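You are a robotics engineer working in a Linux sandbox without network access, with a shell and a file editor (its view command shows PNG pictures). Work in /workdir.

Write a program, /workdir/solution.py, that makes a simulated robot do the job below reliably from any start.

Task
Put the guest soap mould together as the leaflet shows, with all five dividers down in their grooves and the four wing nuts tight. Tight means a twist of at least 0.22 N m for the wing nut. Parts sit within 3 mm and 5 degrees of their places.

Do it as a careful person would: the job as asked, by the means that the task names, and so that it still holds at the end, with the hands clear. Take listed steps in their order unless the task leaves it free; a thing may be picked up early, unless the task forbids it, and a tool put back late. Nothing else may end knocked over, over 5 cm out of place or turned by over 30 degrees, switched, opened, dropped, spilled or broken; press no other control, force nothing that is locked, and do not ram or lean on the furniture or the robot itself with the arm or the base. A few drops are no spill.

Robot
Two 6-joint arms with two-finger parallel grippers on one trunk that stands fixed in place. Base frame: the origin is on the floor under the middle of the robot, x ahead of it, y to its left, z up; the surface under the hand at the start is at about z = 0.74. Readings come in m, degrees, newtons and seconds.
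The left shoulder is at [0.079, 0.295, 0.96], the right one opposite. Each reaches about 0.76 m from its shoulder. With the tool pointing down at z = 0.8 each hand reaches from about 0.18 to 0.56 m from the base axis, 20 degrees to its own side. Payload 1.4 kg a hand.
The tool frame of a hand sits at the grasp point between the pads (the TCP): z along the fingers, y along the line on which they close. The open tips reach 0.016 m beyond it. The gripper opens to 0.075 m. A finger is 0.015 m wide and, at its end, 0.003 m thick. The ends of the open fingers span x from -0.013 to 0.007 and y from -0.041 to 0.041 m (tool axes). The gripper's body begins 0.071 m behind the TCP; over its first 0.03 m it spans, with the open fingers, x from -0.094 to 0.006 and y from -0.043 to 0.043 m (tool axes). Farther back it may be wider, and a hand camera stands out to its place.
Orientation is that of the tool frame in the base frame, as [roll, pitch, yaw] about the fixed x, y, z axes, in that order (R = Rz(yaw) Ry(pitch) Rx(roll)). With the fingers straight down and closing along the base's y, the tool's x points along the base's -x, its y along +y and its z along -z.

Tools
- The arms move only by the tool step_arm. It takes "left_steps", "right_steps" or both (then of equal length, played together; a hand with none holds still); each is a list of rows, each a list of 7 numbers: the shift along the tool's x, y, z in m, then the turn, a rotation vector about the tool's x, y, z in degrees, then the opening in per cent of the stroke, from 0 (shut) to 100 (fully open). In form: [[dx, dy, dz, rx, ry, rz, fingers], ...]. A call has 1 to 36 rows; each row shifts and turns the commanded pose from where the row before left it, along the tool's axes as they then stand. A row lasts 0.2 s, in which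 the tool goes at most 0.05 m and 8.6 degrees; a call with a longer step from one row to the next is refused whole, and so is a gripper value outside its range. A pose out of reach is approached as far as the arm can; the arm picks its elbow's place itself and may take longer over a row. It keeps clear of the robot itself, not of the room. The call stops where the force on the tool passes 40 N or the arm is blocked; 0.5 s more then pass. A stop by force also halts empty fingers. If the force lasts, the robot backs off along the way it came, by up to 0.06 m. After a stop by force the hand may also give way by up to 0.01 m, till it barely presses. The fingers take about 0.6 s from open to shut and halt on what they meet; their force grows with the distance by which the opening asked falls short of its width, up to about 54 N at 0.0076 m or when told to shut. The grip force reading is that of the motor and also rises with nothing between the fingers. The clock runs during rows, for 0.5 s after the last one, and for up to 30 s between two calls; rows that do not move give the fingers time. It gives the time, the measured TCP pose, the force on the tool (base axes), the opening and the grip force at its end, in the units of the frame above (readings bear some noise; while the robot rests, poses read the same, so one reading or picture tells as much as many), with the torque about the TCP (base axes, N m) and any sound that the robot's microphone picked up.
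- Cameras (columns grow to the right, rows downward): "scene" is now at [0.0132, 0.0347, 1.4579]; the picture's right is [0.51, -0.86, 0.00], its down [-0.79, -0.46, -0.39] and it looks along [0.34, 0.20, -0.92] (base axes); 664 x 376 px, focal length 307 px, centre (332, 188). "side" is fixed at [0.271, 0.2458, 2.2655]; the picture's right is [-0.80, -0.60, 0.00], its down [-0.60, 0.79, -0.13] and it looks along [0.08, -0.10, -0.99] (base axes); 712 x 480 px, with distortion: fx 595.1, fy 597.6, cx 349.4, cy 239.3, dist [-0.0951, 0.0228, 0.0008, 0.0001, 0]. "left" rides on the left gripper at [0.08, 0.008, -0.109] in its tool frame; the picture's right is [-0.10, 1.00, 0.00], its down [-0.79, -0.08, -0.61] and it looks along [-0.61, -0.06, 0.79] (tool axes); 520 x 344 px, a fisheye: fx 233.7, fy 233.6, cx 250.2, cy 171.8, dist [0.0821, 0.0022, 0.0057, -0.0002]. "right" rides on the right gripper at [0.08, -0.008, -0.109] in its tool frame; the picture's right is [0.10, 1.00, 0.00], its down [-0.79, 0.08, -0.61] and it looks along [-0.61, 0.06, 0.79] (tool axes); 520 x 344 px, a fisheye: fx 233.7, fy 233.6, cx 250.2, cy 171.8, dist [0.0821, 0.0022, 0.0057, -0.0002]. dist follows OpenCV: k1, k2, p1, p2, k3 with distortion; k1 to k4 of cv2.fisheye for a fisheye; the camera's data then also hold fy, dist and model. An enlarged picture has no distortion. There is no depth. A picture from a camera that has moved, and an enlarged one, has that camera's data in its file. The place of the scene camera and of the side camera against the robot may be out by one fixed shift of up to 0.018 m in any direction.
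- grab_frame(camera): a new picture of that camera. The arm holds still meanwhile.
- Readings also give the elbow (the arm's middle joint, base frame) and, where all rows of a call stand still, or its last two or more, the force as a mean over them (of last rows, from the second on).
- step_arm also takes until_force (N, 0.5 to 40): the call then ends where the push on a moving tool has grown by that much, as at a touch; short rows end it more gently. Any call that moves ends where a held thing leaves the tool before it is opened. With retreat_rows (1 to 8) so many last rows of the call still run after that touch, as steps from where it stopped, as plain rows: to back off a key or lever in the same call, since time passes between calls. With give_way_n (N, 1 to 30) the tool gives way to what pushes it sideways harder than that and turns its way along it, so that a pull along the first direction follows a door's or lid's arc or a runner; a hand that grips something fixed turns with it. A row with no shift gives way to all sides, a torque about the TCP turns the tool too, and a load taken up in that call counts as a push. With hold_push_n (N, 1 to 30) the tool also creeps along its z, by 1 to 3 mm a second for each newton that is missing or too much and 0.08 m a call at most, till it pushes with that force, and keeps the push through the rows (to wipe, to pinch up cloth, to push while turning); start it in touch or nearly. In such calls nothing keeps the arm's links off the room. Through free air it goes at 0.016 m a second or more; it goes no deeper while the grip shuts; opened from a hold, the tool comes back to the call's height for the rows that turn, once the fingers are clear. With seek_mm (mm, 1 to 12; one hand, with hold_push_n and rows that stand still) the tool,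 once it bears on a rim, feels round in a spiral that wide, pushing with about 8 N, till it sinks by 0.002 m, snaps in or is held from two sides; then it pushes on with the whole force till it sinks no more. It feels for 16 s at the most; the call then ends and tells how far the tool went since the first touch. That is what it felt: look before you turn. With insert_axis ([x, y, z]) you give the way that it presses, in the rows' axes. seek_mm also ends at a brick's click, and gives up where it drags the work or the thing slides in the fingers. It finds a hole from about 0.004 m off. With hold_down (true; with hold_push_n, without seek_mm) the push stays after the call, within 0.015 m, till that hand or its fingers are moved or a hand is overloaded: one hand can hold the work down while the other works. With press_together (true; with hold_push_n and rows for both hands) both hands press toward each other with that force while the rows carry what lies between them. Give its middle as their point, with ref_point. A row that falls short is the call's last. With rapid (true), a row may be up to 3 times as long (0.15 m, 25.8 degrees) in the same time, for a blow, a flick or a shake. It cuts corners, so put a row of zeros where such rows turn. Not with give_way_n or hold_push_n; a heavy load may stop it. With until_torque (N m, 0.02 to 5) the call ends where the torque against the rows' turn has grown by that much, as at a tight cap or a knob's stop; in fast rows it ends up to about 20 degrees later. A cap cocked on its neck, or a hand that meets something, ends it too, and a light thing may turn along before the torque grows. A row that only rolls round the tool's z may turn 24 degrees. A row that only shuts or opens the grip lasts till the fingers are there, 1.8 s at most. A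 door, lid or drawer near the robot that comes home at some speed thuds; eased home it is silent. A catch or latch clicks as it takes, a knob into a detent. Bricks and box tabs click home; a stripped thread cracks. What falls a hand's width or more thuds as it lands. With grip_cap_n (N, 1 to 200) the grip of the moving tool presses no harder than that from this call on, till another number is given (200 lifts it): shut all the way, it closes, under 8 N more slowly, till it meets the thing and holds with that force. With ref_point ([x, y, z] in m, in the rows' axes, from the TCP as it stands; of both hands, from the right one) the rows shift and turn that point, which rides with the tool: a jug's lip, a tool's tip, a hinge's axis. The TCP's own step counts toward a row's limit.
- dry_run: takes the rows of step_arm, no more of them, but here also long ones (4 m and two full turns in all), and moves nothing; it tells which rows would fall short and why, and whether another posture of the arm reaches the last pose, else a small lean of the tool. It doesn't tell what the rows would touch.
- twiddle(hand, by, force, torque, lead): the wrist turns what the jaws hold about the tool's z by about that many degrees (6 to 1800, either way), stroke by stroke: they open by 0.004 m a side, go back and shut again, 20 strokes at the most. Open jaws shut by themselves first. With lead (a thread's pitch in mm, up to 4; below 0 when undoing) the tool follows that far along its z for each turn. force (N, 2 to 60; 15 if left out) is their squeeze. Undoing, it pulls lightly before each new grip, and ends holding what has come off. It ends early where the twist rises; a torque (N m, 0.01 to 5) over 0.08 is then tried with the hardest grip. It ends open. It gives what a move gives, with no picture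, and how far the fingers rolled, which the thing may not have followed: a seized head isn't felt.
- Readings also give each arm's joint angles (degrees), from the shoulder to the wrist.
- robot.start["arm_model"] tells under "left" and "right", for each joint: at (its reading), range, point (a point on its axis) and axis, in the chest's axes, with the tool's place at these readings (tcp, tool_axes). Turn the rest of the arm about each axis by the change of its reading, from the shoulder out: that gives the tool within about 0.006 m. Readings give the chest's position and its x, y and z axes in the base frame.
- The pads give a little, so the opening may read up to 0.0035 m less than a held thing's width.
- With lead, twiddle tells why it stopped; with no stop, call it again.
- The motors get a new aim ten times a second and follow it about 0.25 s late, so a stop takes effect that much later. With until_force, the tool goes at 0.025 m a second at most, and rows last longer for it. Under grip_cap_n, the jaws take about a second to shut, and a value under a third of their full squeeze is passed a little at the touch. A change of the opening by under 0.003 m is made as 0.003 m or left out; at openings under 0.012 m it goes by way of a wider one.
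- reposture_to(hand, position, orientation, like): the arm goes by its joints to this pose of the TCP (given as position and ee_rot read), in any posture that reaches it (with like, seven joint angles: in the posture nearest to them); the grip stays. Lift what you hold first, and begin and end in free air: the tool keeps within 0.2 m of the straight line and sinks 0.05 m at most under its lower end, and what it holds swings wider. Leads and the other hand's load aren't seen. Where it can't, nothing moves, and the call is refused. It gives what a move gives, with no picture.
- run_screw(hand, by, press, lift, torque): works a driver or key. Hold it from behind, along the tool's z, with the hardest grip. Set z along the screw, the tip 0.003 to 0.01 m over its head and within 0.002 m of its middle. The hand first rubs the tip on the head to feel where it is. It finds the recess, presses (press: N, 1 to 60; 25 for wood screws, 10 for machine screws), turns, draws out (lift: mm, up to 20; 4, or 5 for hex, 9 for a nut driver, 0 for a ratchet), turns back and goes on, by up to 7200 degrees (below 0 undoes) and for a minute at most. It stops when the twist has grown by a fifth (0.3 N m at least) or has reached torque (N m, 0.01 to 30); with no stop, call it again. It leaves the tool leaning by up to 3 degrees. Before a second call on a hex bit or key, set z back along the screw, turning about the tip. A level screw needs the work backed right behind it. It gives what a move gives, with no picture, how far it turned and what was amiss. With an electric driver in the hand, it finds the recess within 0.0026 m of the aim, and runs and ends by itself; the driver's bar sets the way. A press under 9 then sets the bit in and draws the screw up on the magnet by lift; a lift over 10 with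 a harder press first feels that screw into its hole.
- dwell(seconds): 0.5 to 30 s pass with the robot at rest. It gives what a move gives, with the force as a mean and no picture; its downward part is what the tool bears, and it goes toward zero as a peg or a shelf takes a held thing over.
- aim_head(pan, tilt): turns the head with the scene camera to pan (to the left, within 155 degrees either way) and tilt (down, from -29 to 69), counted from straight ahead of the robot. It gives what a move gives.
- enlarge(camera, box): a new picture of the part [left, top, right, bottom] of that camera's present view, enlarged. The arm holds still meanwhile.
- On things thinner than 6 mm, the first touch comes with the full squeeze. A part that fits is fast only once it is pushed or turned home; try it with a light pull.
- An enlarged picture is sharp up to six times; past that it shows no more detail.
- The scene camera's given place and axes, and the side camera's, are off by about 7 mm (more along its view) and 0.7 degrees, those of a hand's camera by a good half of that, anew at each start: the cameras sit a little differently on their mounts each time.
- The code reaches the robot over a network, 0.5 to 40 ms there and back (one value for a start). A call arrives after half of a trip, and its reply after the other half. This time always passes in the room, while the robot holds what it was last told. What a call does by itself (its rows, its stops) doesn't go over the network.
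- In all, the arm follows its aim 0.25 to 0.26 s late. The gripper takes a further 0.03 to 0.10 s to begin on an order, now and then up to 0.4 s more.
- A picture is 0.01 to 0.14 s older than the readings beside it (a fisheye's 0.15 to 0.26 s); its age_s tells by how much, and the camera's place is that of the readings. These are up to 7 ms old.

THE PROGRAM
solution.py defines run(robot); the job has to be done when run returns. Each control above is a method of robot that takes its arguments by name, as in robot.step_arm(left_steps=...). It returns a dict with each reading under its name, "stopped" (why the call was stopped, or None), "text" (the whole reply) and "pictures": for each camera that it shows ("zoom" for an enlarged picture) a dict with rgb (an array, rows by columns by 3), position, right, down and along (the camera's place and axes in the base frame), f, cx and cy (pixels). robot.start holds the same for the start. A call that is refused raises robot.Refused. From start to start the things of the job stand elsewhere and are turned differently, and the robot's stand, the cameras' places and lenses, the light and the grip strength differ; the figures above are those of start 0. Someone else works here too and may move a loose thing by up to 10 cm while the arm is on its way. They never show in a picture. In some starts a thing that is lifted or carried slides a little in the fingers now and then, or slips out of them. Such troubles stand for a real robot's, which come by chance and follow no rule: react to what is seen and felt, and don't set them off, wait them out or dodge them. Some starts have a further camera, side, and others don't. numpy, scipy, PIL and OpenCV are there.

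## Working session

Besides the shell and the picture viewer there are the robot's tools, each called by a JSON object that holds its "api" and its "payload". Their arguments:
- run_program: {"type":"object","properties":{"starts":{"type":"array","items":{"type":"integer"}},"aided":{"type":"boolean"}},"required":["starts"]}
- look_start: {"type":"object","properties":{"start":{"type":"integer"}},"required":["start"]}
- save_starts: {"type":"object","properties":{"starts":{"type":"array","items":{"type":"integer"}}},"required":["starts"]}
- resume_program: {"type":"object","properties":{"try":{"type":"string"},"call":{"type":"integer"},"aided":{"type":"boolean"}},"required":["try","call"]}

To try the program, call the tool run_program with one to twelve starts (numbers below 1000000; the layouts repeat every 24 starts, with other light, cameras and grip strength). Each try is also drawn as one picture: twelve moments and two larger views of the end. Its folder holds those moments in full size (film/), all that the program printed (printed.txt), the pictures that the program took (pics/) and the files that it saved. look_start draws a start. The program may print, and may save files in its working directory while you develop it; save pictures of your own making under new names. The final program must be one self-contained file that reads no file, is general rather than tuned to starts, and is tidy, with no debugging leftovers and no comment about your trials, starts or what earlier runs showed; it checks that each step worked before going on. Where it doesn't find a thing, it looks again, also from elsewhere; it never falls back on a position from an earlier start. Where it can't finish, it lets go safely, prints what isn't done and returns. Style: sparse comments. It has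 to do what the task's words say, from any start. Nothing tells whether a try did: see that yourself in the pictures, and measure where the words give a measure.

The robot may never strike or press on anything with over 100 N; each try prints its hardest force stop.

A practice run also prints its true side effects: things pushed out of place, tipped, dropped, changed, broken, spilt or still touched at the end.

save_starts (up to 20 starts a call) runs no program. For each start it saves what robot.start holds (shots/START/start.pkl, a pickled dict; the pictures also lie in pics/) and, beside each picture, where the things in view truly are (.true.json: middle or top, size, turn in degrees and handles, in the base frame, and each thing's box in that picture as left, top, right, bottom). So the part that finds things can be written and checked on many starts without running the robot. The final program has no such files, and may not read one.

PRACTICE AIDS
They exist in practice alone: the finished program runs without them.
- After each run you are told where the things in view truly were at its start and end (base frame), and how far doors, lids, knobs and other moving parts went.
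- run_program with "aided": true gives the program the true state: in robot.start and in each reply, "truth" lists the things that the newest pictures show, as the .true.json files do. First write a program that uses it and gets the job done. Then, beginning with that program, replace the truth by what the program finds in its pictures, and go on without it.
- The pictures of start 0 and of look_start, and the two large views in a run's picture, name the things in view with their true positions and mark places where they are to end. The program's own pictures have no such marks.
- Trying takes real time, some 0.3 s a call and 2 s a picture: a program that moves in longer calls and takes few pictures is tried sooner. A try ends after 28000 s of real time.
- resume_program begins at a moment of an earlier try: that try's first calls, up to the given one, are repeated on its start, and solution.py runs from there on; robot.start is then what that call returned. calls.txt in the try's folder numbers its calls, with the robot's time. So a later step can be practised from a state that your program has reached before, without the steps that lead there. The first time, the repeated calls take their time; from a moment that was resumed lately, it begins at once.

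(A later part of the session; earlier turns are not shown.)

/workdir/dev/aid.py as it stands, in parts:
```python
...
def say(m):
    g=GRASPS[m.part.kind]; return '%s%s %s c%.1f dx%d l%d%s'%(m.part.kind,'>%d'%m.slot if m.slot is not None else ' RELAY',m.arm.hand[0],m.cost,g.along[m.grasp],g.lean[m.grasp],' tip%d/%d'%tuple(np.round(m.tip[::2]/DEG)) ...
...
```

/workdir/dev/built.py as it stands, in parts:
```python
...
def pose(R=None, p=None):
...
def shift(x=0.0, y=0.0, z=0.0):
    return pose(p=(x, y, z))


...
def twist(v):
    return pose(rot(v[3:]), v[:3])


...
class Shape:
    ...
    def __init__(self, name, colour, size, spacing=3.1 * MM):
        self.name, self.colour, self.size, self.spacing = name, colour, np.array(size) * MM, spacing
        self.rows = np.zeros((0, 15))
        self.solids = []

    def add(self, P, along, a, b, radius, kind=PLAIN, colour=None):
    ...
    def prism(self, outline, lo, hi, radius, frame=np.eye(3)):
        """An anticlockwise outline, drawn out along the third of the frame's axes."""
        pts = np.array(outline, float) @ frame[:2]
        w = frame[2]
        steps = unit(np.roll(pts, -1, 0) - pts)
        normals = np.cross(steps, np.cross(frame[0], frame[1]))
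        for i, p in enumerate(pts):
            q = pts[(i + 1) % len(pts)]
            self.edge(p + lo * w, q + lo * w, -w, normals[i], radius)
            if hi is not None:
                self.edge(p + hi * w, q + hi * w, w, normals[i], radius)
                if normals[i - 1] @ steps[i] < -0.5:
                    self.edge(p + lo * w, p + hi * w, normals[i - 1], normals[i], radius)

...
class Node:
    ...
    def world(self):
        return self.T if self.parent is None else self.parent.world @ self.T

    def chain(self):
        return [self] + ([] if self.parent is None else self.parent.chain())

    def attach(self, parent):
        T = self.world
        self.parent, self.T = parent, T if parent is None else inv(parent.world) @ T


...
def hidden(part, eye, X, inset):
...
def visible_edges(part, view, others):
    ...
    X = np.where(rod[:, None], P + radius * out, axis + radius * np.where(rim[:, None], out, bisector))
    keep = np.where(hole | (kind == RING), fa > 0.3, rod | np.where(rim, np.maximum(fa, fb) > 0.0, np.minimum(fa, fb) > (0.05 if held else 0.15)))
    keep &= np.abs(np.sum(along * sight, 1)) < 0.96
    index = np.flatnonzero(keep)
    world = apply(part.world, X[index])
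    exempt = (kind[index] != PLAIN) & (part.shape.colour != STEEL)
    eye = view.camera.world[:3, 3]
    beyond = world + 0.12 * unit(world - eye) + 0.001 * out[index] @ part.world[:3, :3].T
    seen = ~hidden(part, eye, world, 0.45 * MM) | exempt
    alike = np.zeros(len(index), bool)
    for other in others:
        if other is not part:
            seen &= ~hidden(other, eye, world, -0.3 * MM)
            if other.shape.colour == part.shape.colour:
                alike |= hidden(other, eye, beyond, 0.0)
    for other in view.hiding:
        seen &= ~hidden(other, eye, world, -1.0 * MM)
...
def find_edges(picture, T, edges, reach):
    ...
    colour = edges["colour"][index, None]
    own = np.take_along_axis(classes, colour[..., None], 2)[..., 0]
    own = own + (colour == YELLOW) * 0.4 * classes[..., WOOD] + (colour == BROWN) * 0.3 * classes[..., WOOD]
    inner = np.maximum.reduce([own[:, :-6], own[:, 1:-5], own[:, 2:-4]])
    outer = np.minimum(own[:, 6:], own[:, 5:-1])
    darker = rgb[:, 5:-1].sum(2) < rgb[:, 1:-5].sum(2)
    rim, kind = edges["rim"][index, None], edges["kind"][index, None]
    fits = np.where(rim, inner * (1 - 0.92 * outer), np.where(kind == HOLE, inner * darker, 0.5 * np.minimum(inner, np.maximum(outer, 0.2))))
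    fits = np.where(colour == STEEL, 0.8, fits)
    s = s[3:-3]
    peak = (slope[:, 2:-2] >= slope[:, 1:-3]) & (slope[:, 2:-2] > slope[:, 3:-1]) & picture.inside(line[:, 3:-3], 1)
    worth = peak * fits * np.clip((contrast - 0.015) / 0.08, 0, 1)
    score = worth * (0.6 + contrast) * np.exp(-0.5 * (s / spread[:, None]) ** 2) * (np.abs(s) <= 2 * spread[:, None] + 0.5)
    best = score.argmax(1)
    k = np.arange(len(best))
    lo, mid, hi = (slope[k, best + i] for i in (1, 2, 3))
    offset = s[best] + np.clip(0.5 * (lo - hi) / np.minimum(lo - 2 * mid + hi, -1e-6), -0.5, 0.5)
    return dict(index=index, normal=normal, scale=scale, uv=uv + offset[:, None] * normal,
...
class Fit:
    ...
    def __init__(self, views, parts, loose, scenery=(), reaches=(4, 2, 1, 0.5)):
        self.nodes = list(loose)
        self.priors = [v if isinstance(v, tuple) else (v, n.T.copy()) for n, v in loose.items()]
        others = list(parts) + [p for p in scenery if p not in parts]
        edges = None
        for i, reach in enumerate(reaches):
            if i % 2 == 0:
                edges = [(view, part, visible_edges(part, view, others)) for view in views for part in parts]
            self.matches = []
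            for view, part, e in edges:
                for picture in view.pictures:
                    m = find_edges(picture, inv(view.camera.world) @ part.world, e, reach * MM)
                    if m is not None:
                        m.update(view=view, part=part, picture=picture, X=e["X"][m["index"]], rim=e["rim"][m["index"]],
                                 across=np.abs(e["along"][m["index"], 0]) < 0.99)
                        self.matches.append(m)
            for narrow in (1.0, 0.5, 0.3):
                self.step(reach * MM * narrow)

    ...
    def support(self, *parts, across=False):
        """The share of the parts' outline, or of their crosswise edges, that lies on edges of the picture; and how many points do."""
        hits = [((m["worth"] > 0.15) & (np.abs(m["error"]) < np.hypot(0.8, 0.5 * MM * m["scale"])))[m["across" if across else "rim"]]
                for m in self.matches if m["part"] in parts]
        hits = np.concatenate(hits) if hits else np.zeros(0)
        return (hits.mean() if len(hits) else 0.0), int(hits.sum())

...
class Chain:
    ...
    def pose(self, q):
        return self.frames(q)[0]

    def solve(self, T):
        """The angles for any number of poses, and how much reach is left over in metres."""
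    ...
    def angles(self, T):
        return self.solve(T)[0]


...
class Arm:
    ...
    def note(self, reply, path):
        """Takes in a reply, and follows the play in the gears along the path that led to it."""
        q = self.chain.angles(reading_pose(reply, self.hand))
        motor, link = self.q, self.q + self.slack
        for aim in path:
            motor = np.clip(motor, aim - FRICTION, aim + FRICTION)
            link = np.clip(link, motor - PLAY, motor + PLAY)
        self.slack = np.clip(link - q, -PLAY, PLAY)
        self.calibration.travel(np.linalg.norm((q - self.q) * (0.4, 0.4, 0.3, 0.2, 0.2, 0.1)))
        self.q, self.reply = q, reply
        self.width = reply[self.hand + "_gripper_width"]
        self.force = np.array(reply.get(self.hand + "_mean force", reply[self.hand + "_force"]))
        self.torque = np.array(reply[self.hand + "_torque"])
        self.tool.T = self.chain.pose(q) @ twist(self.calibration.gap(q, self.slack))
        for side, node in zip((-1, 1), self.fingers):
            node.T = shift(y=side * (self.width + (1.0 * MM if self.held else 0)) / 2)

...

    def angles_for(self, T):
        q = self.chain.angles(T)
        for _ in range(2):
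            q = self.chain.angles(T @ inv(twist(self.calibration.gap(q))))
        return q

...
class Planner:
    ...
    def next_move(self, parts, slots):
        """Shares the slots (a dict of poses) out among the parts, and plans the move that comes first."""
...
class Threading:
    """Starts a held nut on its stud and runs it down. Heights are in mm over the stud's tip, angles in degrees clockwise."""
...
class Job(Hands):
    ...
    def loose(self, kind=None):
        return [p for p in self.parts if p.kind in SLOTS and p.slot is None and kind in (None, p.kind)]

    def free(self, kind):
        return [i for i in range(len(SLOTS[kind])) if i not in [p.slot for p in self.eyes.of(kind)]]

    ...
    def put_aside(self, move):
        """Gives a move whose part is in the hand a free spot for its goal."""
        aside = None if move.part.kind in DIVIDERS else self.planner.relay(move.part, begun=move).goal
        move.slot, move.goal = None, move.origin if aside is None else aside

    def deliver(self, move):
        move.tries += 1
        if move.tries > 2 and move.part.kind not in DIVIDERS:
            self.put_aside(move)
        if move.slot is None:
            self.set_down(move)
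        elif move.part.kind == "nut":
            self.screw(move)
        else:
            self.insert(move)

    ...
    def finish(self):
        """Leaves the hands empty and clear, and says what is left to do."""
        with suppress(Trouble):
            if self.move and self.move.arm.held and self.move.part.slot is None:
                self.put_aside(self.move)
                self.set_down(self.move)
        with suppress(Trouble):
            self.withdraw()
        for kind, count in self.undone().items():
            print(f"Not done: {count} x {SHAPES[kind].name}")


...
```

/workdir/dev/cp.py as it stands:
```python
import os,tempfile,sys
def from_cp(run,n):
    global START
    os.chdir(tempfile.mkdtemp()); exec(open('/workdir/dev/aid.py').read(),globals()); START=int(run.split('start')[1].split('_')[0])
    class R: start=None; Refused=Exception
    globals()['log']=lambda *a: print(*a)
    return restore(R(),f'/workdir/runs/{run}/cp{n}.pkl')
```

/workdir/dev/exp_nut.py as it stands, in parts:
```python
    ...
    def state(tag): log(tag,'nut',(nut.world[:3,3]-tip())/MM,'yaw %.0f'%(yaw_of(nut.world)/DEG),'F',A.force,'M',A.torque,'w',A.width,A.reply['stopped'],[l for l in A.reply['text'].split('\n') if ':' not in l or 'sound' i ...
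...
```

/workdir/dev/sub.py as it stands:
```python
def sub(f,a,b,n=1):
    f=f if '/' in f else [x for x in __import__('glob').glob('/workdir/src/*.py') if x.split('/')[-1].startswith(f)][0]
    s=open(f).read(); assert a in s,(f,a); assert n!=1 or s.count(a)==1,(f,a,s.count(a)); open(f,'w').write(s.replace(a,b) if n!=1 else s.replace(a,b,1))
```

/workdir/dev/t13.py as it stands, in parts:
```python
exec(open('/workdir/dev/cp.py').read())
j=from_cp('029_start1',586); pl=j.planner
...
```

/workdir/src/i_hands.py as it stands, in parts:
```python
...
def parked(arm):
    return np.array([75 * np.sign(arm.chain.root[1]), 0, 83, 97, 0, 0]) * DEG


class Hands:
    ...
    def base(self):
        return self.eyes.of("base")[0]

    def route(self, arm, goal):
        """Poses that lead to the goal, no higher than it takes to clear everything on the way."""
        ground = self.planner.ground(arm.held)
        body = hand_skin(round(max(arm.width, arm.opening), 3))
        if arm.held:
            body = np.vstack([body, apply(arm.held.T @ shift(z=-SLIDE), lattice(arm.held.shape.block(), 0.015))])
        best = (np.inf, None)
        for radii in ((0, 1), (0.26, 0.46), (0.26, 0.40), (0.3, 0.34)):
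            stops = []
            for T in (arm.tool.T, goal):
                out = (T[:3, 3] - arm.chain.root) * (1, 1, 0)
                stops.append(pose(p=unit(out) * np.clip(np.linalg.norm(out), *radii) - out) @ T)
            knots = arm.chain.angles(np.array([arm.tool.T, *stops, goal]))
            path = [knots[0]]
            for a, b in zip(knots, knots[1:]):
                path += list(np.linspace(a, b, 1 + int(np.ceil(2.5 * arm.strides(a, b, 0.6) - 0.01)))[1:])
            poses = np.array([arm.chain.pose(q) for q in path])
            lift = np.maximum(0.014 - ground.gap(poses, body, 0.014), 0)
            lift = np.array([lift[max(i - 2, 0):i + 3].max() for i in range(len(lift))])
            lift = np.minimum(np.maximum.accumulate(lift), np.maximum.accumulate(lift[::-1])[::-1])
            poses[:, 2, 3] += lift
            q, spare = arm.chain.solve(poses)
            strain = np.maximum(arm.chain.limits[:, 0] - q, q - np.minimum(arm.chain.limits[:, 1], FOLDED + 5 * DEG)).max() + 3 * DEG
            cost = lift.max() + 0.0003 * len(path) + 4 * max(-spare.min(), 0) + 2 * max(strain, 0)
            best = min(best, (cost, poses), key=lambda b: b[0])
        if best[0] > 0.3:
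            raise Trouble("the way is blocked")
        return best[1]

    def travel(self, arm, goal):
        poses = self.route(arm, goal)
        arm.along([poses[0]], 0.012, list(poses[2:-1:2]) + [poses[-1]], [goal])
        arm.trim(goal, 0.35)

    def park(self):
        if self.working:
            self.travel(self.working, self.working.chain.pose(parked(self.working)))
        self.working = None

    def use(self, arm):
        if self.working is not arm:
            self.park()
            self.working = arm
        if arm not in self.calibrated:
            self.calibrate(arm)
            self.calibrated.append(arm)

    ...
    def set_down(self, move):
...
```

```bash
cd /workdir; for s in 30 31 33; do echo == $s; grep "TRUE-model [ybs]\|reference\|  placed [lsyb]\|TRUE-placed" runs/031_start$s/log.txt | cut -c10-150 | sed 's/before.*after//' | awk '/TRUE-placed/{print; next} {printf "%s |", $0}' | sed 's/  */ /g' | cut -c1-330; done
```

```text
== 30
 TRUE-model bar [-3.7 4.1 -0.3 0.2 -0.5 0. 0.5] | TRUE-model bar [-3.2 3.6 -0.6 -0.2 -1.1 0. 0.3] | placed long [ 0.2 -0.57 0.75 -0.46 -0.31 0.39] [0.11 1.4 ] 0.86/223 across 0.79/119 | TRUE-placed [ 1.4 0.5 0.2 1.2 -0.6 0. 0.6]
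 placed long [-0.42 0.1 -0.17 -0.22 0.28 0.23] [ 0.44 -0.77] 0.85/171 across 0.80/53 | TRUE-placed [ 0.8 -0. 1.2 1.9 0.3 0. 0.4]
 TRUE-model short [1.4 0.1 2.2 2.8 1.9 5. 5.5] | placed short [ 0.57 0.78 -1.01 -0.19 -0.04 -0.19] [-1.06 -0.97] 0.70/33 across 0.73/33 | TRUE-placed [1.3 0.1 2. 2.2 2. 0. 0.1]
 TRUE-model short [-0.5 -1.1 2.5 2.9 2.1 5. 4.7] | placed short [ 0.75 -0.48 -1.32 -0.43 -0.06 -0.13] [-1.4 -1.25] 0.93/93 across 0.90/44 | TRUE-placed [-0.9 -0.6 2.3 2.5 1.9 0. 0.5]
 reference [-0.23 0.07 -0.03 -0.09 0.44 -0.07] | TRUE-model yellow [-1.7 0.6 0.8 2.7 0.3 4. 4.3] | TRUE-model yellow [-1.3 0.5 2.1 1.9 1.6 4. 4.2] | placed yellow [ 0.29 -0.47 -0.82 0.79 0.28 0.33] [-0.39 -1.25] 0.90/103 across 0.75/56 | TRUE-placed [-0.7 0.2 1.6 2.5 0.9 0. 0.8]
 reference [-2.99 -0.08 -0.04 -0.02 -1.43 -0.23] | TRUE-model yellow [ 0.2 -0.3 -0.8 -2.4 -0.3 6. 4.7] | placed yellow [-0.43 0.82 0.37 0.38 0.3 0.25] [ 0.83 -0.09] 0.83/128 across 0.53/38 | TRUE-placed [ 2.1 0.6 0.4 0.8 -0.1 0. 0.5]
 reference [-0.92 0.06 -0. -0.2 0.18 0.19] | TRUE-model blue [-0.9 -0.2 1.7 1.9 0.6 5. 5.3] | placed blue [-0.02 0.19 -0.03 0.06 0.3 -0.37] [ 0.32 -0.37] 0.79/59 across 0.60/21 | TRUE-placed [ 0.4 -0.9 0.8 1.1 0.3 0. 0.2]
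 reference [ 0.24 0.09 -0.01 -0.17 1.47 -0.07] | TRUE-model blue [-2.6 -1.1 3.7 5.4 2.5 3. 4.6] | placed blue [ 0.23 0.38 -0.63 -0.12 -0.09 -0.61] [-0.74 -0.53] 0.84/52 across 0.62/16 | TRUE-placed [-0.2 -0.4 1.4 1.9 1. 0. 0.4]
 reference [ 0.17 -0.26 0.03 0.14 1.91 -0.14] | TRUE-model blue [-4.9 -0. 4.4 7.6 2.3 3. 4.8] | placed blue [-0.01 -0.15 -1.35 0.34 0.05 -0.37] [-1.29 -1.41] 0.87/48 across 0.67/14 | TRUE-placed [-0.5 -1. 2.2 2.5 2. 0. 0.2]
 TRUE-model bar [-0.2 0.4 1.1 0.7 0.8 1. 0.3] | placed bar [-0.02 0.12 -0.13 0.11 -0.33 -0.13] [-0.62 0.36] 0.99/104 across 0.33/8 | TRUE-placed [-0.2 -0.3 0.6 1. 0.3 0. 0.4]
 TRUE-model bar [-0. -0.6 0.8 1.4 1.1 0. 0.5] | placed bar [-0.09 -0.39 -0.61 0.12 -0.66 0.03] [-1.61 0.38] 0.90/103 across 0.32/8 | TRUE-placed [-0.1 -0.8 1.1 3.3 0.7 0. 0.8]
== 31
 TRUE-model bar [-3.6 1.3 0. 0.3 -0.3 0. 0.5] | TRUE-model bar [ 4. 2.8 -0.4 -0. -0.2 1. 0.7] | placed long [ 0.14 -0.04 0.38 -0.11 0.25 0.44] [ 0.91 -0.14] 0.80/148 across 0.67/40 | TRUE-placed [-0.2 0.2 0.6 1.4 -0.2 0. 0.4]
 placed long [-0.48 0.54 0.41 -0.48 0.13 -0.16] [0.68 0.14] 0.74/135 across 0.66/39 | TRUE-placed [-0.6 -0.5 0.6 0.8 0.5 0. 0.4]
 TRUE-model short [-0.6 -0.3 0.5 0.2 1.4 5. 5.1] | placed short [ 0.08 0.68 0.17 0.5 1.56 -0.26] [ 2.01 -1.66] 0.90/72 across 0.80/33 | TRUE-placed [ 0.3 -0.4 0.8 2.5 -1.2 0. 1.6]
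 TRUE-model short [ 0.5 -0.5 -1.3 -0.3 -1. 0. 0.3] | TRUE-model short [0.8 0.1 1.6 1.9 1.8 5. 5.2] | placed short [-0.87 0.21 -0.58 -0.26 0.05 -0.62] [-0.52 -0.64] 0.84/61 across 0.76/16 | TRUE-placed [ 0.9 -0.2 1.6 1.8 1.7 0. 0.2]
 reference [-0.32 -0.18 0. 0.05 -0.57 -0.05] | TRUE-model yellow [-1.2 0.4 2.3 1.2 2.6 4. 3.7] | placed yellow [-0.04 -0.22 0.48 -1.07 -0.1 0.29] [0.33 0.64] 0.90/165 across 0.76/71 | TRUE-placed [ 0.1 0.1 0.3 1.1 -0.4 0. 1.1]
 reference [ 0.48 -0.15 0.01 0.18 -0.61 -0.01] | TRUE-model yellow [-1.1 0.1 2.7 1.7 2.8 4. 3.8] | placed yellow [-0.21 0.56 -0.54 -0.6 0.32 0.15] [-0.05 -1.04] 0.90/185 across 0.79/80 | TRUE-placed [0.1 0.8 1.4 1.7 1. 0. 0.6]
 reference [ 0.72 -0.11 0. 0.03 0.69 -0.04] | TRUE-model blue [-3. -0.5 3.9 5.6 2.7 4. 5.5] | placed blue [-0.04 -0.25 -0.62 0.36 -0.15 -0.24] [-0.79 -0.46] 1.00/70 across 1.00/32 | TRUE-placed [0.1 0.4 1.4 1.8 1.1 0. 0.2]
 reference [-0.89 -0.39 0. -0.2 0.96 -0.31] | TRUE-model blue [-3.1 0.5 3.2 5.6 2. 4. 5.4] | placed blue [ 0.27 0.47 0.14 0.24 -0.73 0.22] [-0.7 0.98] 0.97/63 across 0.96/25 | TRUE-placed [ 0.1 -0.1 0.7 1.4 -0.6 0. 0.7]
 reference [-0.87 0.07 0. 0.25 0.79 0.08] | TRUE-model blue [-2.9 -0.1 3.3 4.7 1.8 4. 5.2] | placed blue [ 0.33 0.42 -0.95 0.21 -0.15 0.2 ] [-1.12 -0.78] 0.98/57 across 0.95/21 | TRUE-placed [-0.3 0.4 1.7 2.4 1.7 0. 0.2]
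 TRUE-model bar [-0. 0. 0.5 0.4 -0.3 1. 0.5] | placed bar [-0.96 -0.35 -1.07 0.04 -1.15 -0.42] [-2.8 0.66] 0.97/117 across 0.45/14 | TRUE-placed [ 1.1 0.7 1.5 3.4 -0.2 0. 1.2]
 TRUE-model bar [-0. -0.7 0.7 0.8 1.4 0. 0.7] | placed bar [-1.04 0.23 -0.37 0.04 -0.24 0.24] [-0.73 -0. ] 0.90/104 across 0.53/16 | TRUE-placed [0.1 0.5 0.9 1.9 1.4 0. 0.2]
== 33
 TRUE-model bar [ 2.5 0.4 -1.2 0. -0.4 0. 0.2] | TRUE-model bar [ 2.8 -0.6 0.7 0.1 0.4 1. 0.4] | placed long [ 0.43 0.06 -0.41 -0.39 0.59 -0. ] [ 0.84 -1.65] 0.82/142 across 0.77/44 | TRUE-placed [ 1.3 -0. 1.4 2.7 0.1 0. 0.7]
 placed long [ 0.31 -0.81 0.83 -1.25 0.32 0.18] [1.51 0.16] 0.76/172 across 0.78/93 | TRUE-placed [ 0.6 0.5 0.2 0.9 -0.6 0. 1.3]
 TRUE-model short [ 0.3 0.2 -0. 0.4 -0.7 5. 5.6] | placed short [-0.29 -0.35 0.55 -1.11 0.02 0.63] [0.58 0.52] 0.84/87 across 0.80/49 | TRUE-placed [0.3 0. 0.5 0.4 0.1 0. 1.2]
 TRUE-model short [ 0.4 0.4 -0.2 -0.5 0.9 1. 0.3] | TRUE-model short [ 1.6 -0.7 0.6 0.5 0.1 6. 5.8] | placed short [-0.73 0.87 0.25 0.87 0.24 0.19] [ 0.53 -0.02] 0.84/65 across 0.83/34 | TRUE-placed [ 0.6 -0.4 0.8 1.2 0.3 0. 0.9]
 reference [-0.36 0.17 0. 0.32 0.33 0.12] | TRUE-model yellow [ 1.1 -0.2 1. 1.3 0.6 4. 4. ] | placed yellow [-0.36 -0.41 -0.52 0.36 0.01 -0.05] [-0.49 -0.54] 0.79/84 across 0.51/36 | TRUE-placed [ 1.3 -0.1 1.3 1.6 1.1 0. 0.3]
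 reference [ 0.17 0.11 0.01 -0.2 -0.46 0.03] | TRUE-model yellow [-0.2 0.3 1.3 1.4 2.1 5. 4.6] | placed yellow [ 0.26 -0.91 -0.29 -0.04 0.46 0.01] [ 0.42 -1. ] 0.85/106 across 0.67/47 | TRUE-placed [1.5 0.5 1.1 2. 0.2 0. 0.5]
 reference [ 1.2 0.19 0.01 -0.12 -0.45 0.12] | TRUE-model blue [-1.4 0.9 2.8 3.1 2.7 5. 5.3] | TRUE-model blue [-1.1 0. 2.6 2.9 2.5 5. 5.2] | placed blue [-0.48 0.4 -0.65 -0.08 -0.07 -0.35] [-0.73 -0.58] 0.71/55 across 0.47/19 | TRUE-placed [ 0.5 -0.4 1.5 1.8 1.1 0. 0.2]
 reference [ 0.3 0.17 0.01 0.03 -0.22 -0.02] | TRUE-model blue [-1. 0.2 2.3 2.4 2.3 5. 5.2] | placed blue [ 0.21 0.55 -1.49 0.1 0.04 -0.11] [-1.44 -1.54] 0.82/64 across 0.60/25 | TRUE-placed [-1.2 0.8 2.3 2.4 2. 0. 0. ]
 reference [-0.48 0.11 -0. -0.08 0.62 -0.01] | TRUE-model blue [-2.3 -0.6 2.2 3.8 1.2 4. 5.4] | TRUE-model blue [-2.5 -0.5 2.2 3.4 1.5 4. 5.1] | TRUE-model blue [-2.4 -0.8 2.2 3.8 1.2 5. 5.4] | placed blue [-0.19 0.54 -1.36 -0.22 -0.12 -0.29] [-1.5 -1.21] 0.83/55 across 0.63/19 | TRUE-placed [-1.8 0. 2.2 2.6 1.9 0. 0.4]
 TRUE-model bar [ 0.8 0.6 0.7 0.8 -0.1 1. 0.7] | placed bar [-0.25 0.62 -1.35 -0.33 -1.05 -0.18] [-2.94 0.23] 0.95/113 across 0.54/15 | TRUE-placed [1.4 0.6 1.8 3.7 0.1 0. 1.2]
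 TRUE-model bar [ 0.8 0.6 -0.2 -0.1 0.5 0. 0.2] | placed bar [ 0.34 0.52 0.57 -0.11 0.44 0.05] [ 1.23 -0.09] 0.98/117 across 0.55/16 | TRUE-placed [-0.4 -0.2 -0.1 1.6 0.1 0. 0.5]
```

View /workdir/runs/031_start27/fit030.jpg

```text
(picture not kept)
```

```bash
cd /workdir; grep -n "MOVE\|checkpoint" runs/031_start30/log.txt | sed -n '30,50p' | cut -c1-100; grep "review\|STOCK" runs/031_start30/log.txt | cut -c1-250
```

```text
301: 929  401 MOVE blue>1 r c1.7 dx44 l-18
324: 990  427 checkpoint
325: 990  427 MOVE blue>0 r c2.9 dx36 l-26
348:1051  452 checkpoint
349:1051  452 MOVE blue>2 l c4.0 dx44 l-34
372:1116  480 checkpoint
373:1116  480 MOVE bar>0 l c0.3 dx0 l-18
394:1156  503 checkpoint
395:1156  503 MOVE bar>1 l c0.6 dx0 l-10
416:1194  525 checkpoint
417:1197  525 MOVE nut>1 r c0.7 dx0 l-12
472:1396  588 checkpoint
473:1398  588 MOVE nut>0 l c0.8 dx0 l-12
531:1603  669 checkpoint
532:1605  669 MOVE nut>2 l c1.9 dx0 l0
586:1835  729 checkpoint
587:1836  729 MOVE nut>3 l c1.8 dx0 l0
  50   12 STOCK [] [('long', [0.444, 0.357]), ('long', [0.497, 0.417]), ('short', [0.393, 0.504]), ('short', [0.676, 0.199]), ('bar', [0.353, 0.209]), ('bar', [0.421, 0.185]), ('nut', [0.401, -0.006]), ('nut', [0.332, -0.099]), ('nut', [0.341, 0.001]
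 446  166   review base 0.7313432835820896
 446  166   review rack 0.8762769580022701
 455  166 STOCK [] [('long', [0.497, 0.418]), ('short', [0.677, 0.2]), ('short', [0.393, 0.505]), ('bar', [0.576, 0.478]), ('bar', [0.5, 0.555]), ('nut', [0.453, -0.108]), ('nut', [0.332, -0.1]), ('nut', [0.409, -0.061]), ('nut', [0.369, -0.098])]
 478  180   review base 0.8098159509202454
 478  180   review rack 0.8484162895927602
 484  180 STOCK ['long', 'bar'] [('short', [0.394, 0.216]), ('short', [0.648, -0.03]), ('nut', [0.409, -0.061]), ('nut', [0.332, -0.1]), ('nut', [0.453, -0.108]), ('nut', [0.369, -0.098])]
 494  191   review base 0.9880239520958084
 494  191   review rack 0.7277840269966255
 500  191 STOCK ['long', 'short', 'bar'] [('short', [0.384, 0.059]), ('nut', [0.369, -0.098]), ('nut', [0.332, -0.099]), ('nut', [0.408, -0.061]), ('nut', [0.453, -0.108])]
 512  202   review base 0.9653179190751445
 512  202   review rack 0.8647727272727272
 518  202 STOCK ['long', 'short', 'bar'] [('short', [0.385, 0.046]), ('nut', [0.332, -0.099]), ('nut', [0.408, -0.061]), ('nut', [0.453, -0.108]), ('nut', [0.369, -0.097])]
 529  213   review base 1.0
 529  213   review rack 0.8645598194130926
 534  213 STOCK ['long', 'short', 'bar'] [('short', [0.654, -0.022]), ('nut', [0.332, -0.099]), ('nut', [0.408, -0.061]), ('nut', [0.369, -0.098]), ('nut', [0.452, -0.108])]
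 607  263   review base 0.9267734553775744
 607  263   review rack 0.8635851183765502
 615  263 STOCK [] [('long', [0.497, 0.415]), ('short', [0.677, 0.199]), ('short', [0.393, 0.501]), ('bar', [0.577, 0.475]), ('bar', [0.501, 0.551]), ('nut', [0.332, -0.099]), ('nut', [0.453, -0.107]), ('nut', [0.409, -0.06]), ('nut', [0.37, -0.097])
1435  613   review base 0.7316890881913304
1435  613   review rack 0.9659090909090909
1438  613 STOCK [] [('nut', [0.332, -0.099]), ('nut', [0.37, -0.098])]
```

```bash
cd /workdir; cat > /tmp/e4.py <<'EOF'
exec(open('/workdir/dev/sub.py').read())
sub('b_',"        self.solids = []\n","        self.solids, self.rounding = [], 0.0\n")
sub('b_',"        w = frame[2]\n","        w, self.rounding = frame[2], radius\n")
sub('c_',"seen = ~hidden(part, eye, world, 0.45 * MM) | exempt","seen = ~hidden(part, eye, world, max(0.45 * MM, 0.35 * part.shape.rounding)) | exempt")
sub('c_',"    fits = np.where(colour == STEEL, 0.8, fits)\n","    fits = np.where(colour == STEEL, 0.8, np.where((colour == GREY) & ~rim, 0.5 * np.maximum(inner, outer), fits))\n")
sub('c_','''rim=e["rim"][m["index"]],
                                 across=''','''rim=e["rim"][m["index"]],
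                                 outline=(e["rim"] | (e["colour"] == GREY))[m["index"]], across=''')
sub('c_','m["across" if across else "rim"]','m["across" if across else "outline"]')
sub('j_',"        move.tries += 1\n","        self.use(move.arm)\n        move.tries += 1\n")
sub('j_',"                self.put_aside(self.move)\n                self.set_down(self.move)\n","                self.put_aside(self.move)\n                self.deliver(self.move)\n")
EOF
python3 /tmp/e4.py; cat > dev/t15.py <<'EOF'
exec(open('/workdir/dev/cp.py').read())
job=from_cp('031_start30',588)
m=job.planner.next_move(job.loose('nut'),{i:job.base.world@SLOTS['nut'][i] for i in job.free('nut')}); print(say(m))
arm=m.arm; g=GRASPS['nut'].poses[m.grasp]; T=shift(z=0.02)@m.part.world@g; arm.tool.T=T; arm.q=arm.angles_for(T); arm.held=m.part; m.part.attach(arm.tool); arm.opening=0; arm.width=0.014
goal=Threading(job.eyes,m).aim(14); print(T[:3,3],goal[:3,3],arm.q/DEG,arm.angles_for(goal)/DEG,arm.chain.angles(goal)/DEG,arm.chain.solve(T)[1],arm.chain.solve(goal)[1],arm.chain.limits.T/DEG,arm.calibration.state[:6]/DEG,arm.calibration.state[17:20])
src=open('/workdir/src/i_hands.py').read().replace("            best = min(best, (cost, poses)","            print(radii,cost,lift.max(),spare.min(),strain/DEG); best = min(best, (cost, poses)"); exec(src); Hands.route(job,arm,goal)
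EOF
python3 dev/t15.py 2>&1 | tail -12
```

```text
[ 0.41 -0.06  0.78] [0.49 0.01 0.88] [-47.19  53.47  57.78  56.55   9.31  39.37] [-33.6   55.64  29.71  89.32 -10.68 -79.49] [-33.61  71.5    0.   105.78 -11.69 -76.8 ] 0.037881999127927724 -0.007465062551550217 [[-160.5   -88.    -11.78  -74.23  -88.   -118.  ]
 [ 160.5   118.    161.22  101.77   88.    118.  ]] [-0.37 -0.02  0.64  2.31 -1.27  2.  ] [ 0.03 -0.01 -0.  ]
(0, 1) 0.4170083353608794 0.07498373800975121 -0.00831542271057828 8.475847928714378
(0.26, 0.46) 0.4203369332956061 0.09819118958483118 -0.0030539928411387196 8.43192687024237
(0.26, 0.4) 0.44332665954308226 0.11709254887363739 -0.0030539928411387196 8.445917553035082
(0.3, 0.34) 0.4655626609236373 0.11443212468336904 -0.0030539928411387196 9.07320393885034
Traceback (most recent call last):
  File "/workdir/dev/t15.py", line 6, in <module>
    src=open('/workdir/src/i_hands.py').read().replace("            best = min(best, (cost, poses)","            print(radii,cost,lift.max(),spare.min(),strain/DEG); best = min(best, (cost, poses)"); exec(src); Hands.route(job,arm,goal)
                                                                                                                                                                                                                   ~~~~~~~~~~~^^^^^^^^^^^^^^
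  File "<string>", line 52, in route
Trouble: the way is blocked
```

```bash
cd /workdir; cat > /tmp/e5.py <<'EOF'
exec(open('/workdir/dev/sub.py').read())
sub('e_',"        self.tool.T = self.chain.pose(q) @ twist(self.calibration.gap(q, self.slack))\n","        self.tool.T = self.true_pose(q, self.slack)\n")
sub('e_',"    def angles_for(self, T):\n","""    def true_pose(self, q, slack=np.zeros(6)):
        return self.chain.pose(q) @ twist(self.calibration.gap(q, slack))

    def angles_for(self, T):
""")
sub('i_h',"knots = arm.chain.angles(np.array([arm.tool.T, *stops, goal]))","knots = [arm.angles_for(T) for T in (arm.tool.T, *stops, goal)]")
sub('i_h',"poses = np.array([arm.chain.pose(q) for q in path])","poses, read = np.array([(arm.true_pose(q), arm.chain.pose(q)) for q in path]).swapaxes(0, 1)")
sub('i_h',"            q, spare = arm.chain.solve(poses)\n","            read[:, 2, 3] += lift\n            q, spare = arm.chain.solve(read)\n")
sub('i_h',"self.travel(self.working, self.working.chain.pose(parked(self.working)))","self.travel(self.working, self.working.true_pose(parked(self.working)))")
EOF
python3 /tmp/e5.py; python3 dev/t15.py 2>&1 | tail -4; sed -n '432,470p' runs/031_start30/log.txt | grep -v "fit\|back" | cut -c1-130 | tail -22; for s in 30 31 33; do grep -B1 "placed nut\|extra" runs/031_start$s/log.txt | grep "extra\|placed nut" | sed 's/.*extra \([0-9]*\).*\] \[\(.*\)\] 0.*/\1:\2/; s/.*placed nut \[\([^]]*\)\].*/=> \1\n/' | awk '{printf "%s ", ($1=="=>"? $0"\n" : $NF)}'; done; (timeout 500 python3 dev/t7.py 0 1 2 3 4 5 6 7 8 9 10 11 > /tmp/a.txt & timeout 500 python3 dev/t7.py 12 13 14 15 16 17 18 19 20 21 22 23 > /tmp/b.txt; wait; cat /tmp/a.txt /tmp/b.txt | cut -c1-150)
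```

```text
(0, 1) 0.09097154397452452 0.07807154397452452 0.012823801178089678 -6.126451085935844
(0.26, 0.46) 0.11404839297941934 0.09814839297941934 0.014831576335707197 -7.593089859240272
(0.26, 0.4) 0.1362451272047569 0.11704512720475689 0.014831576335707197 -7.593089859240272
(0.3, 0.34) 0.1368142846605808 0.11431428466058079 0.014831576335707197 -7.593089859240272
1233  542    above [-0.25 -0.48  3.15] 0.0 [ 0.8  0.3 -0.7] [-0.03 -0.04  0.04] 0.0137
1243  543    spiral [-0.15  0.28 -5.5 ] 0.1 [-2.  -0.7 -2.5] [-0.1   0.07 -0.04] 0.0137
1254  544    turned [ 0.39  0.05 -6.18] 180.0 [-2.1 -1.  -0.5] [-0.03 -0.03  0.08] 0.0137
1257  545    pulled [-0.33 -0.23 -4.16] 179.9 [-0.8 -1.4 -8.1] [-0.13  0.07 -0.01] 0.0137
1268  550    stroke [ 0.47 -0.26 -5.68] 180.0 [-2.8 -1.8  0. ] [ 0.03 -0.03  0.05] 0.0137
1276  553    stroke [ 0.5  -0.11 -6.43] 179.7 [-1.6  0.7  0.3] [-0.07  0.06  0.06] 0.0137
1284  555    stroke [ 0.71  0.11 -5.99] 179.8 [-1.9 -1.8 -0.4] [-0.13  0.07  0.04] 0.0137
1291  557    stroke [ 0.43 -0.02 -7.01] 179.7 [-1.4 -1.2  0.2] [ 0.   -0.06  0.06] 0.0137
1300  561    stroke [ 0.41 -0.08 -7.28] 179.7 [-2.7 -2.8  0.5] [-0.05 -0.01  0.05] 0.0137
1308  563    stroke [ 0.65 -0.4  -8.56] 179.9 [-3.5 -2.9  0.2] [ 0.14 -0.19  0.03] 0.0137
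1316  565    stroke [ 0.95 -0.3  -8.07] 179.8 [-0.2  0.3 -0.2] [-0.04  0.03  0.03] 0.0137
1322  567    stroke [ 0.45 -0.1  -8.71] 180.1 [-3.  -2.4 -0.8] [ 0.05 -0.12  0.03] 0.0133
1331  571    stroke [ 0.76 -0.28 -9.93] 179.8 [-1.1 -1.5  0.9] [ 0.01 -0.01  0.03] 0.0133
1347  573    stroke [ 0.85 -0.7  -9.78] 179.8 [-2.4 -2.2 -0.4] [-0.02 -0.06  0.06] 0.0129
1364  575    stroke [ -0.14   0.36 -10.61] 179.8 [-2.1 -2.1  0. ] [-0.07 -0.08  0.03] 0.0129
1375  577   ! step_arm stopped in row 11 (right hand): the torque grew by the amount asked; the commanded pose is now the measured
1375  577    stroke [ -1.18   0.37 -10.68] 56.5 [-0.8  0.2 -0.3] [ 0.01 -0.05 -0.04] 0.0129
1377  578      extra 4 [ -0.12  -0.54 -10.77] 58.4 [-2.51 -2.8   0.05] [-0.01 -0.12  0.19] 0.0129
1379  579      extra 8 [  0.21  -0.68 -10.59] 61.7 [0.53 0.1  0.27] [-0.05 -0.09  0.34] 0.0129
1382  580      extra 12 [  0.22  -0.84 -10.6 ] 65.4 [-0.86 -0.54 -0.03] [-0.03 -0.04  0.38] 0.0129
1384  581      extra 16 [  0.18  -0.99 -10.49] 69.4 [1.06 0.86 2.28] [0.   0.03 0.38] 0.0129
1387  582      extra 20 [  0.17  -1.15 -10.5 ] 73.0 [ 0.06 -0.28  0.48] [ 0.04 -0.03  0.45] 0.0129
0.19 0.34 0.38 0.38 0.45 => -0.02  0.01 -9.83
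  0.23 0.34 0.38 0.44 => -0.78  0.43 -9.52
  0.24 0.31 0.37 0.47 =>  -0.31  -0.15 -11.11
  0.16 0.34 0.31 0.38 0.51 =>   1.41  -0.38 -12.69
  0.23 0.32 0.43 =>   0.31   0.18 -10.98
  0.2 0.36 0.36 0.4 0.48 =>   0.73   0.34 -10.72
  0.24 0.34 0.4 0.45 =>   1.36   0.43 -12.24
  0.22 0.38 0.39 0.45 =>  -0.28   0.44 -11.26
  0.24 0.34 0.39 0.44 =>  -0.45   0.27 -10.02
  0.21 0.31 0.36 0.4 0.45 =>   0.13   0.08 -10.7 
  0.2 0.28 0.31 0.38 0.43 => -0.33 -0.22 -9.81
  0.2 0.35 0.36 0.4 0.47 =>   1.18   0.31 -11.39
  0 17.6s n 17 miss [] off [ 5.32 -7.1   0.31] bad [] cam [0.43 0.75] 6
1 13.2s n 17 miss [] off [10.1   8.07  0.32] bad [] cam [0.29 0.6 ] 11
2 15.3s n 17 miss [] off [-18.57   1.16  -0.08] bad [('nut', 0, -1, -14)] cam [ 0.67 -0.2 ] 19
3 12.0s n 17 miss [] off [-15.9   -1.11  -0.31] bad [] cam [-0.09  0.01] 4
4 18.4s n 17 miss [] off [  2.94 -10.89  -0.47] bad [('nut', 0, -2, -29)] cam [-0.47  0.3 ] 23
5 16.9s n 17 miss [] off [-20.22   5.68   0.16] bad [] cam [-0.21 -0.39] -5
6 19.4s n 17 miss [] off [-12.39 -10.31   0.31] bad [] cam [0.3  0.11] 12
7 19.4s n 17 miss [] off [ 2.11 -3.08 -0.63] bad [] cam [-0.73  0.41] 6
8 13.7s n 17 miss [] off [-8.48 -6.   -0.16] bad [('short', 6, 2, -1)] cam [ 0.67 -0.22] 20
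9 13.2s n 17 miss [] off [6.83 4.58 0.01] bad [] cam [-0.27  0.52] 14
10 13.9s n 17 miss [] off [9.46 7.11 0.19] bad [] cam [0.19 0.3 ] -3
11 11.6s n 17 miss [] off [-18.81   3.38   0.46] bad [] cam [0.41 0.33] -7
12 18.7s n 17 miss [] off [  8.88 -12.32   0.13] bad [('nut', 0, 0, 14)] cam [-0.   0.2] 16
13 14.5s n 17 miss [] off [13.24  5.55  0.36] bad [] cam [-0.16 -0.51] 21
14 13.9s n 17 miss [] off [-9.61 -2.53 -0.33] bad [('short', 6, 0, 0)] cam [-0.13  0.22] 9
15 15.2s n 17 miss [] off [-14.04  -6.52   0.18] bad [] cam [0.05 0.47] 14
16 16.7s n 17 miss [] off [11.1   4.08  0.45] bad [] cam [-0.22  0.66] 8
17 19.0s n 17 miss [] off [-2.01 -8.15 -0.29] bad [] cam [ 0.17 -0.13] 8
18 17.4s n 17 miss [] off [-2.32 -0.09 -0.4 ] bad [] cam [ 0.69 -0.14] 8
19 19.0s n 17 miss [] off [-8.55 -2.67  0.46] bad [('nut', 0, -1, 29)] cam [-0.48  0.58] 21
20 18.1s n 17 miss [] off [ 1.85  0.31 -0.09] bad [('nut', -1, -2, 17)] cam [-0.11  0.14] 16
21 12.1s n 17 miss [] off [-18.02   3.59  -0.59] bad [] cam [-0.2   0.15] 3
22 12.8s n 17 miss [] off [-13.24 -11.12  -0.07] bad [] cam [ 0.01 -0.19] -2
23 10.5s n 17 miss [] off [-12.46   2.59  -0.  ] bad [] cam [-0.09  0.28] -9
```

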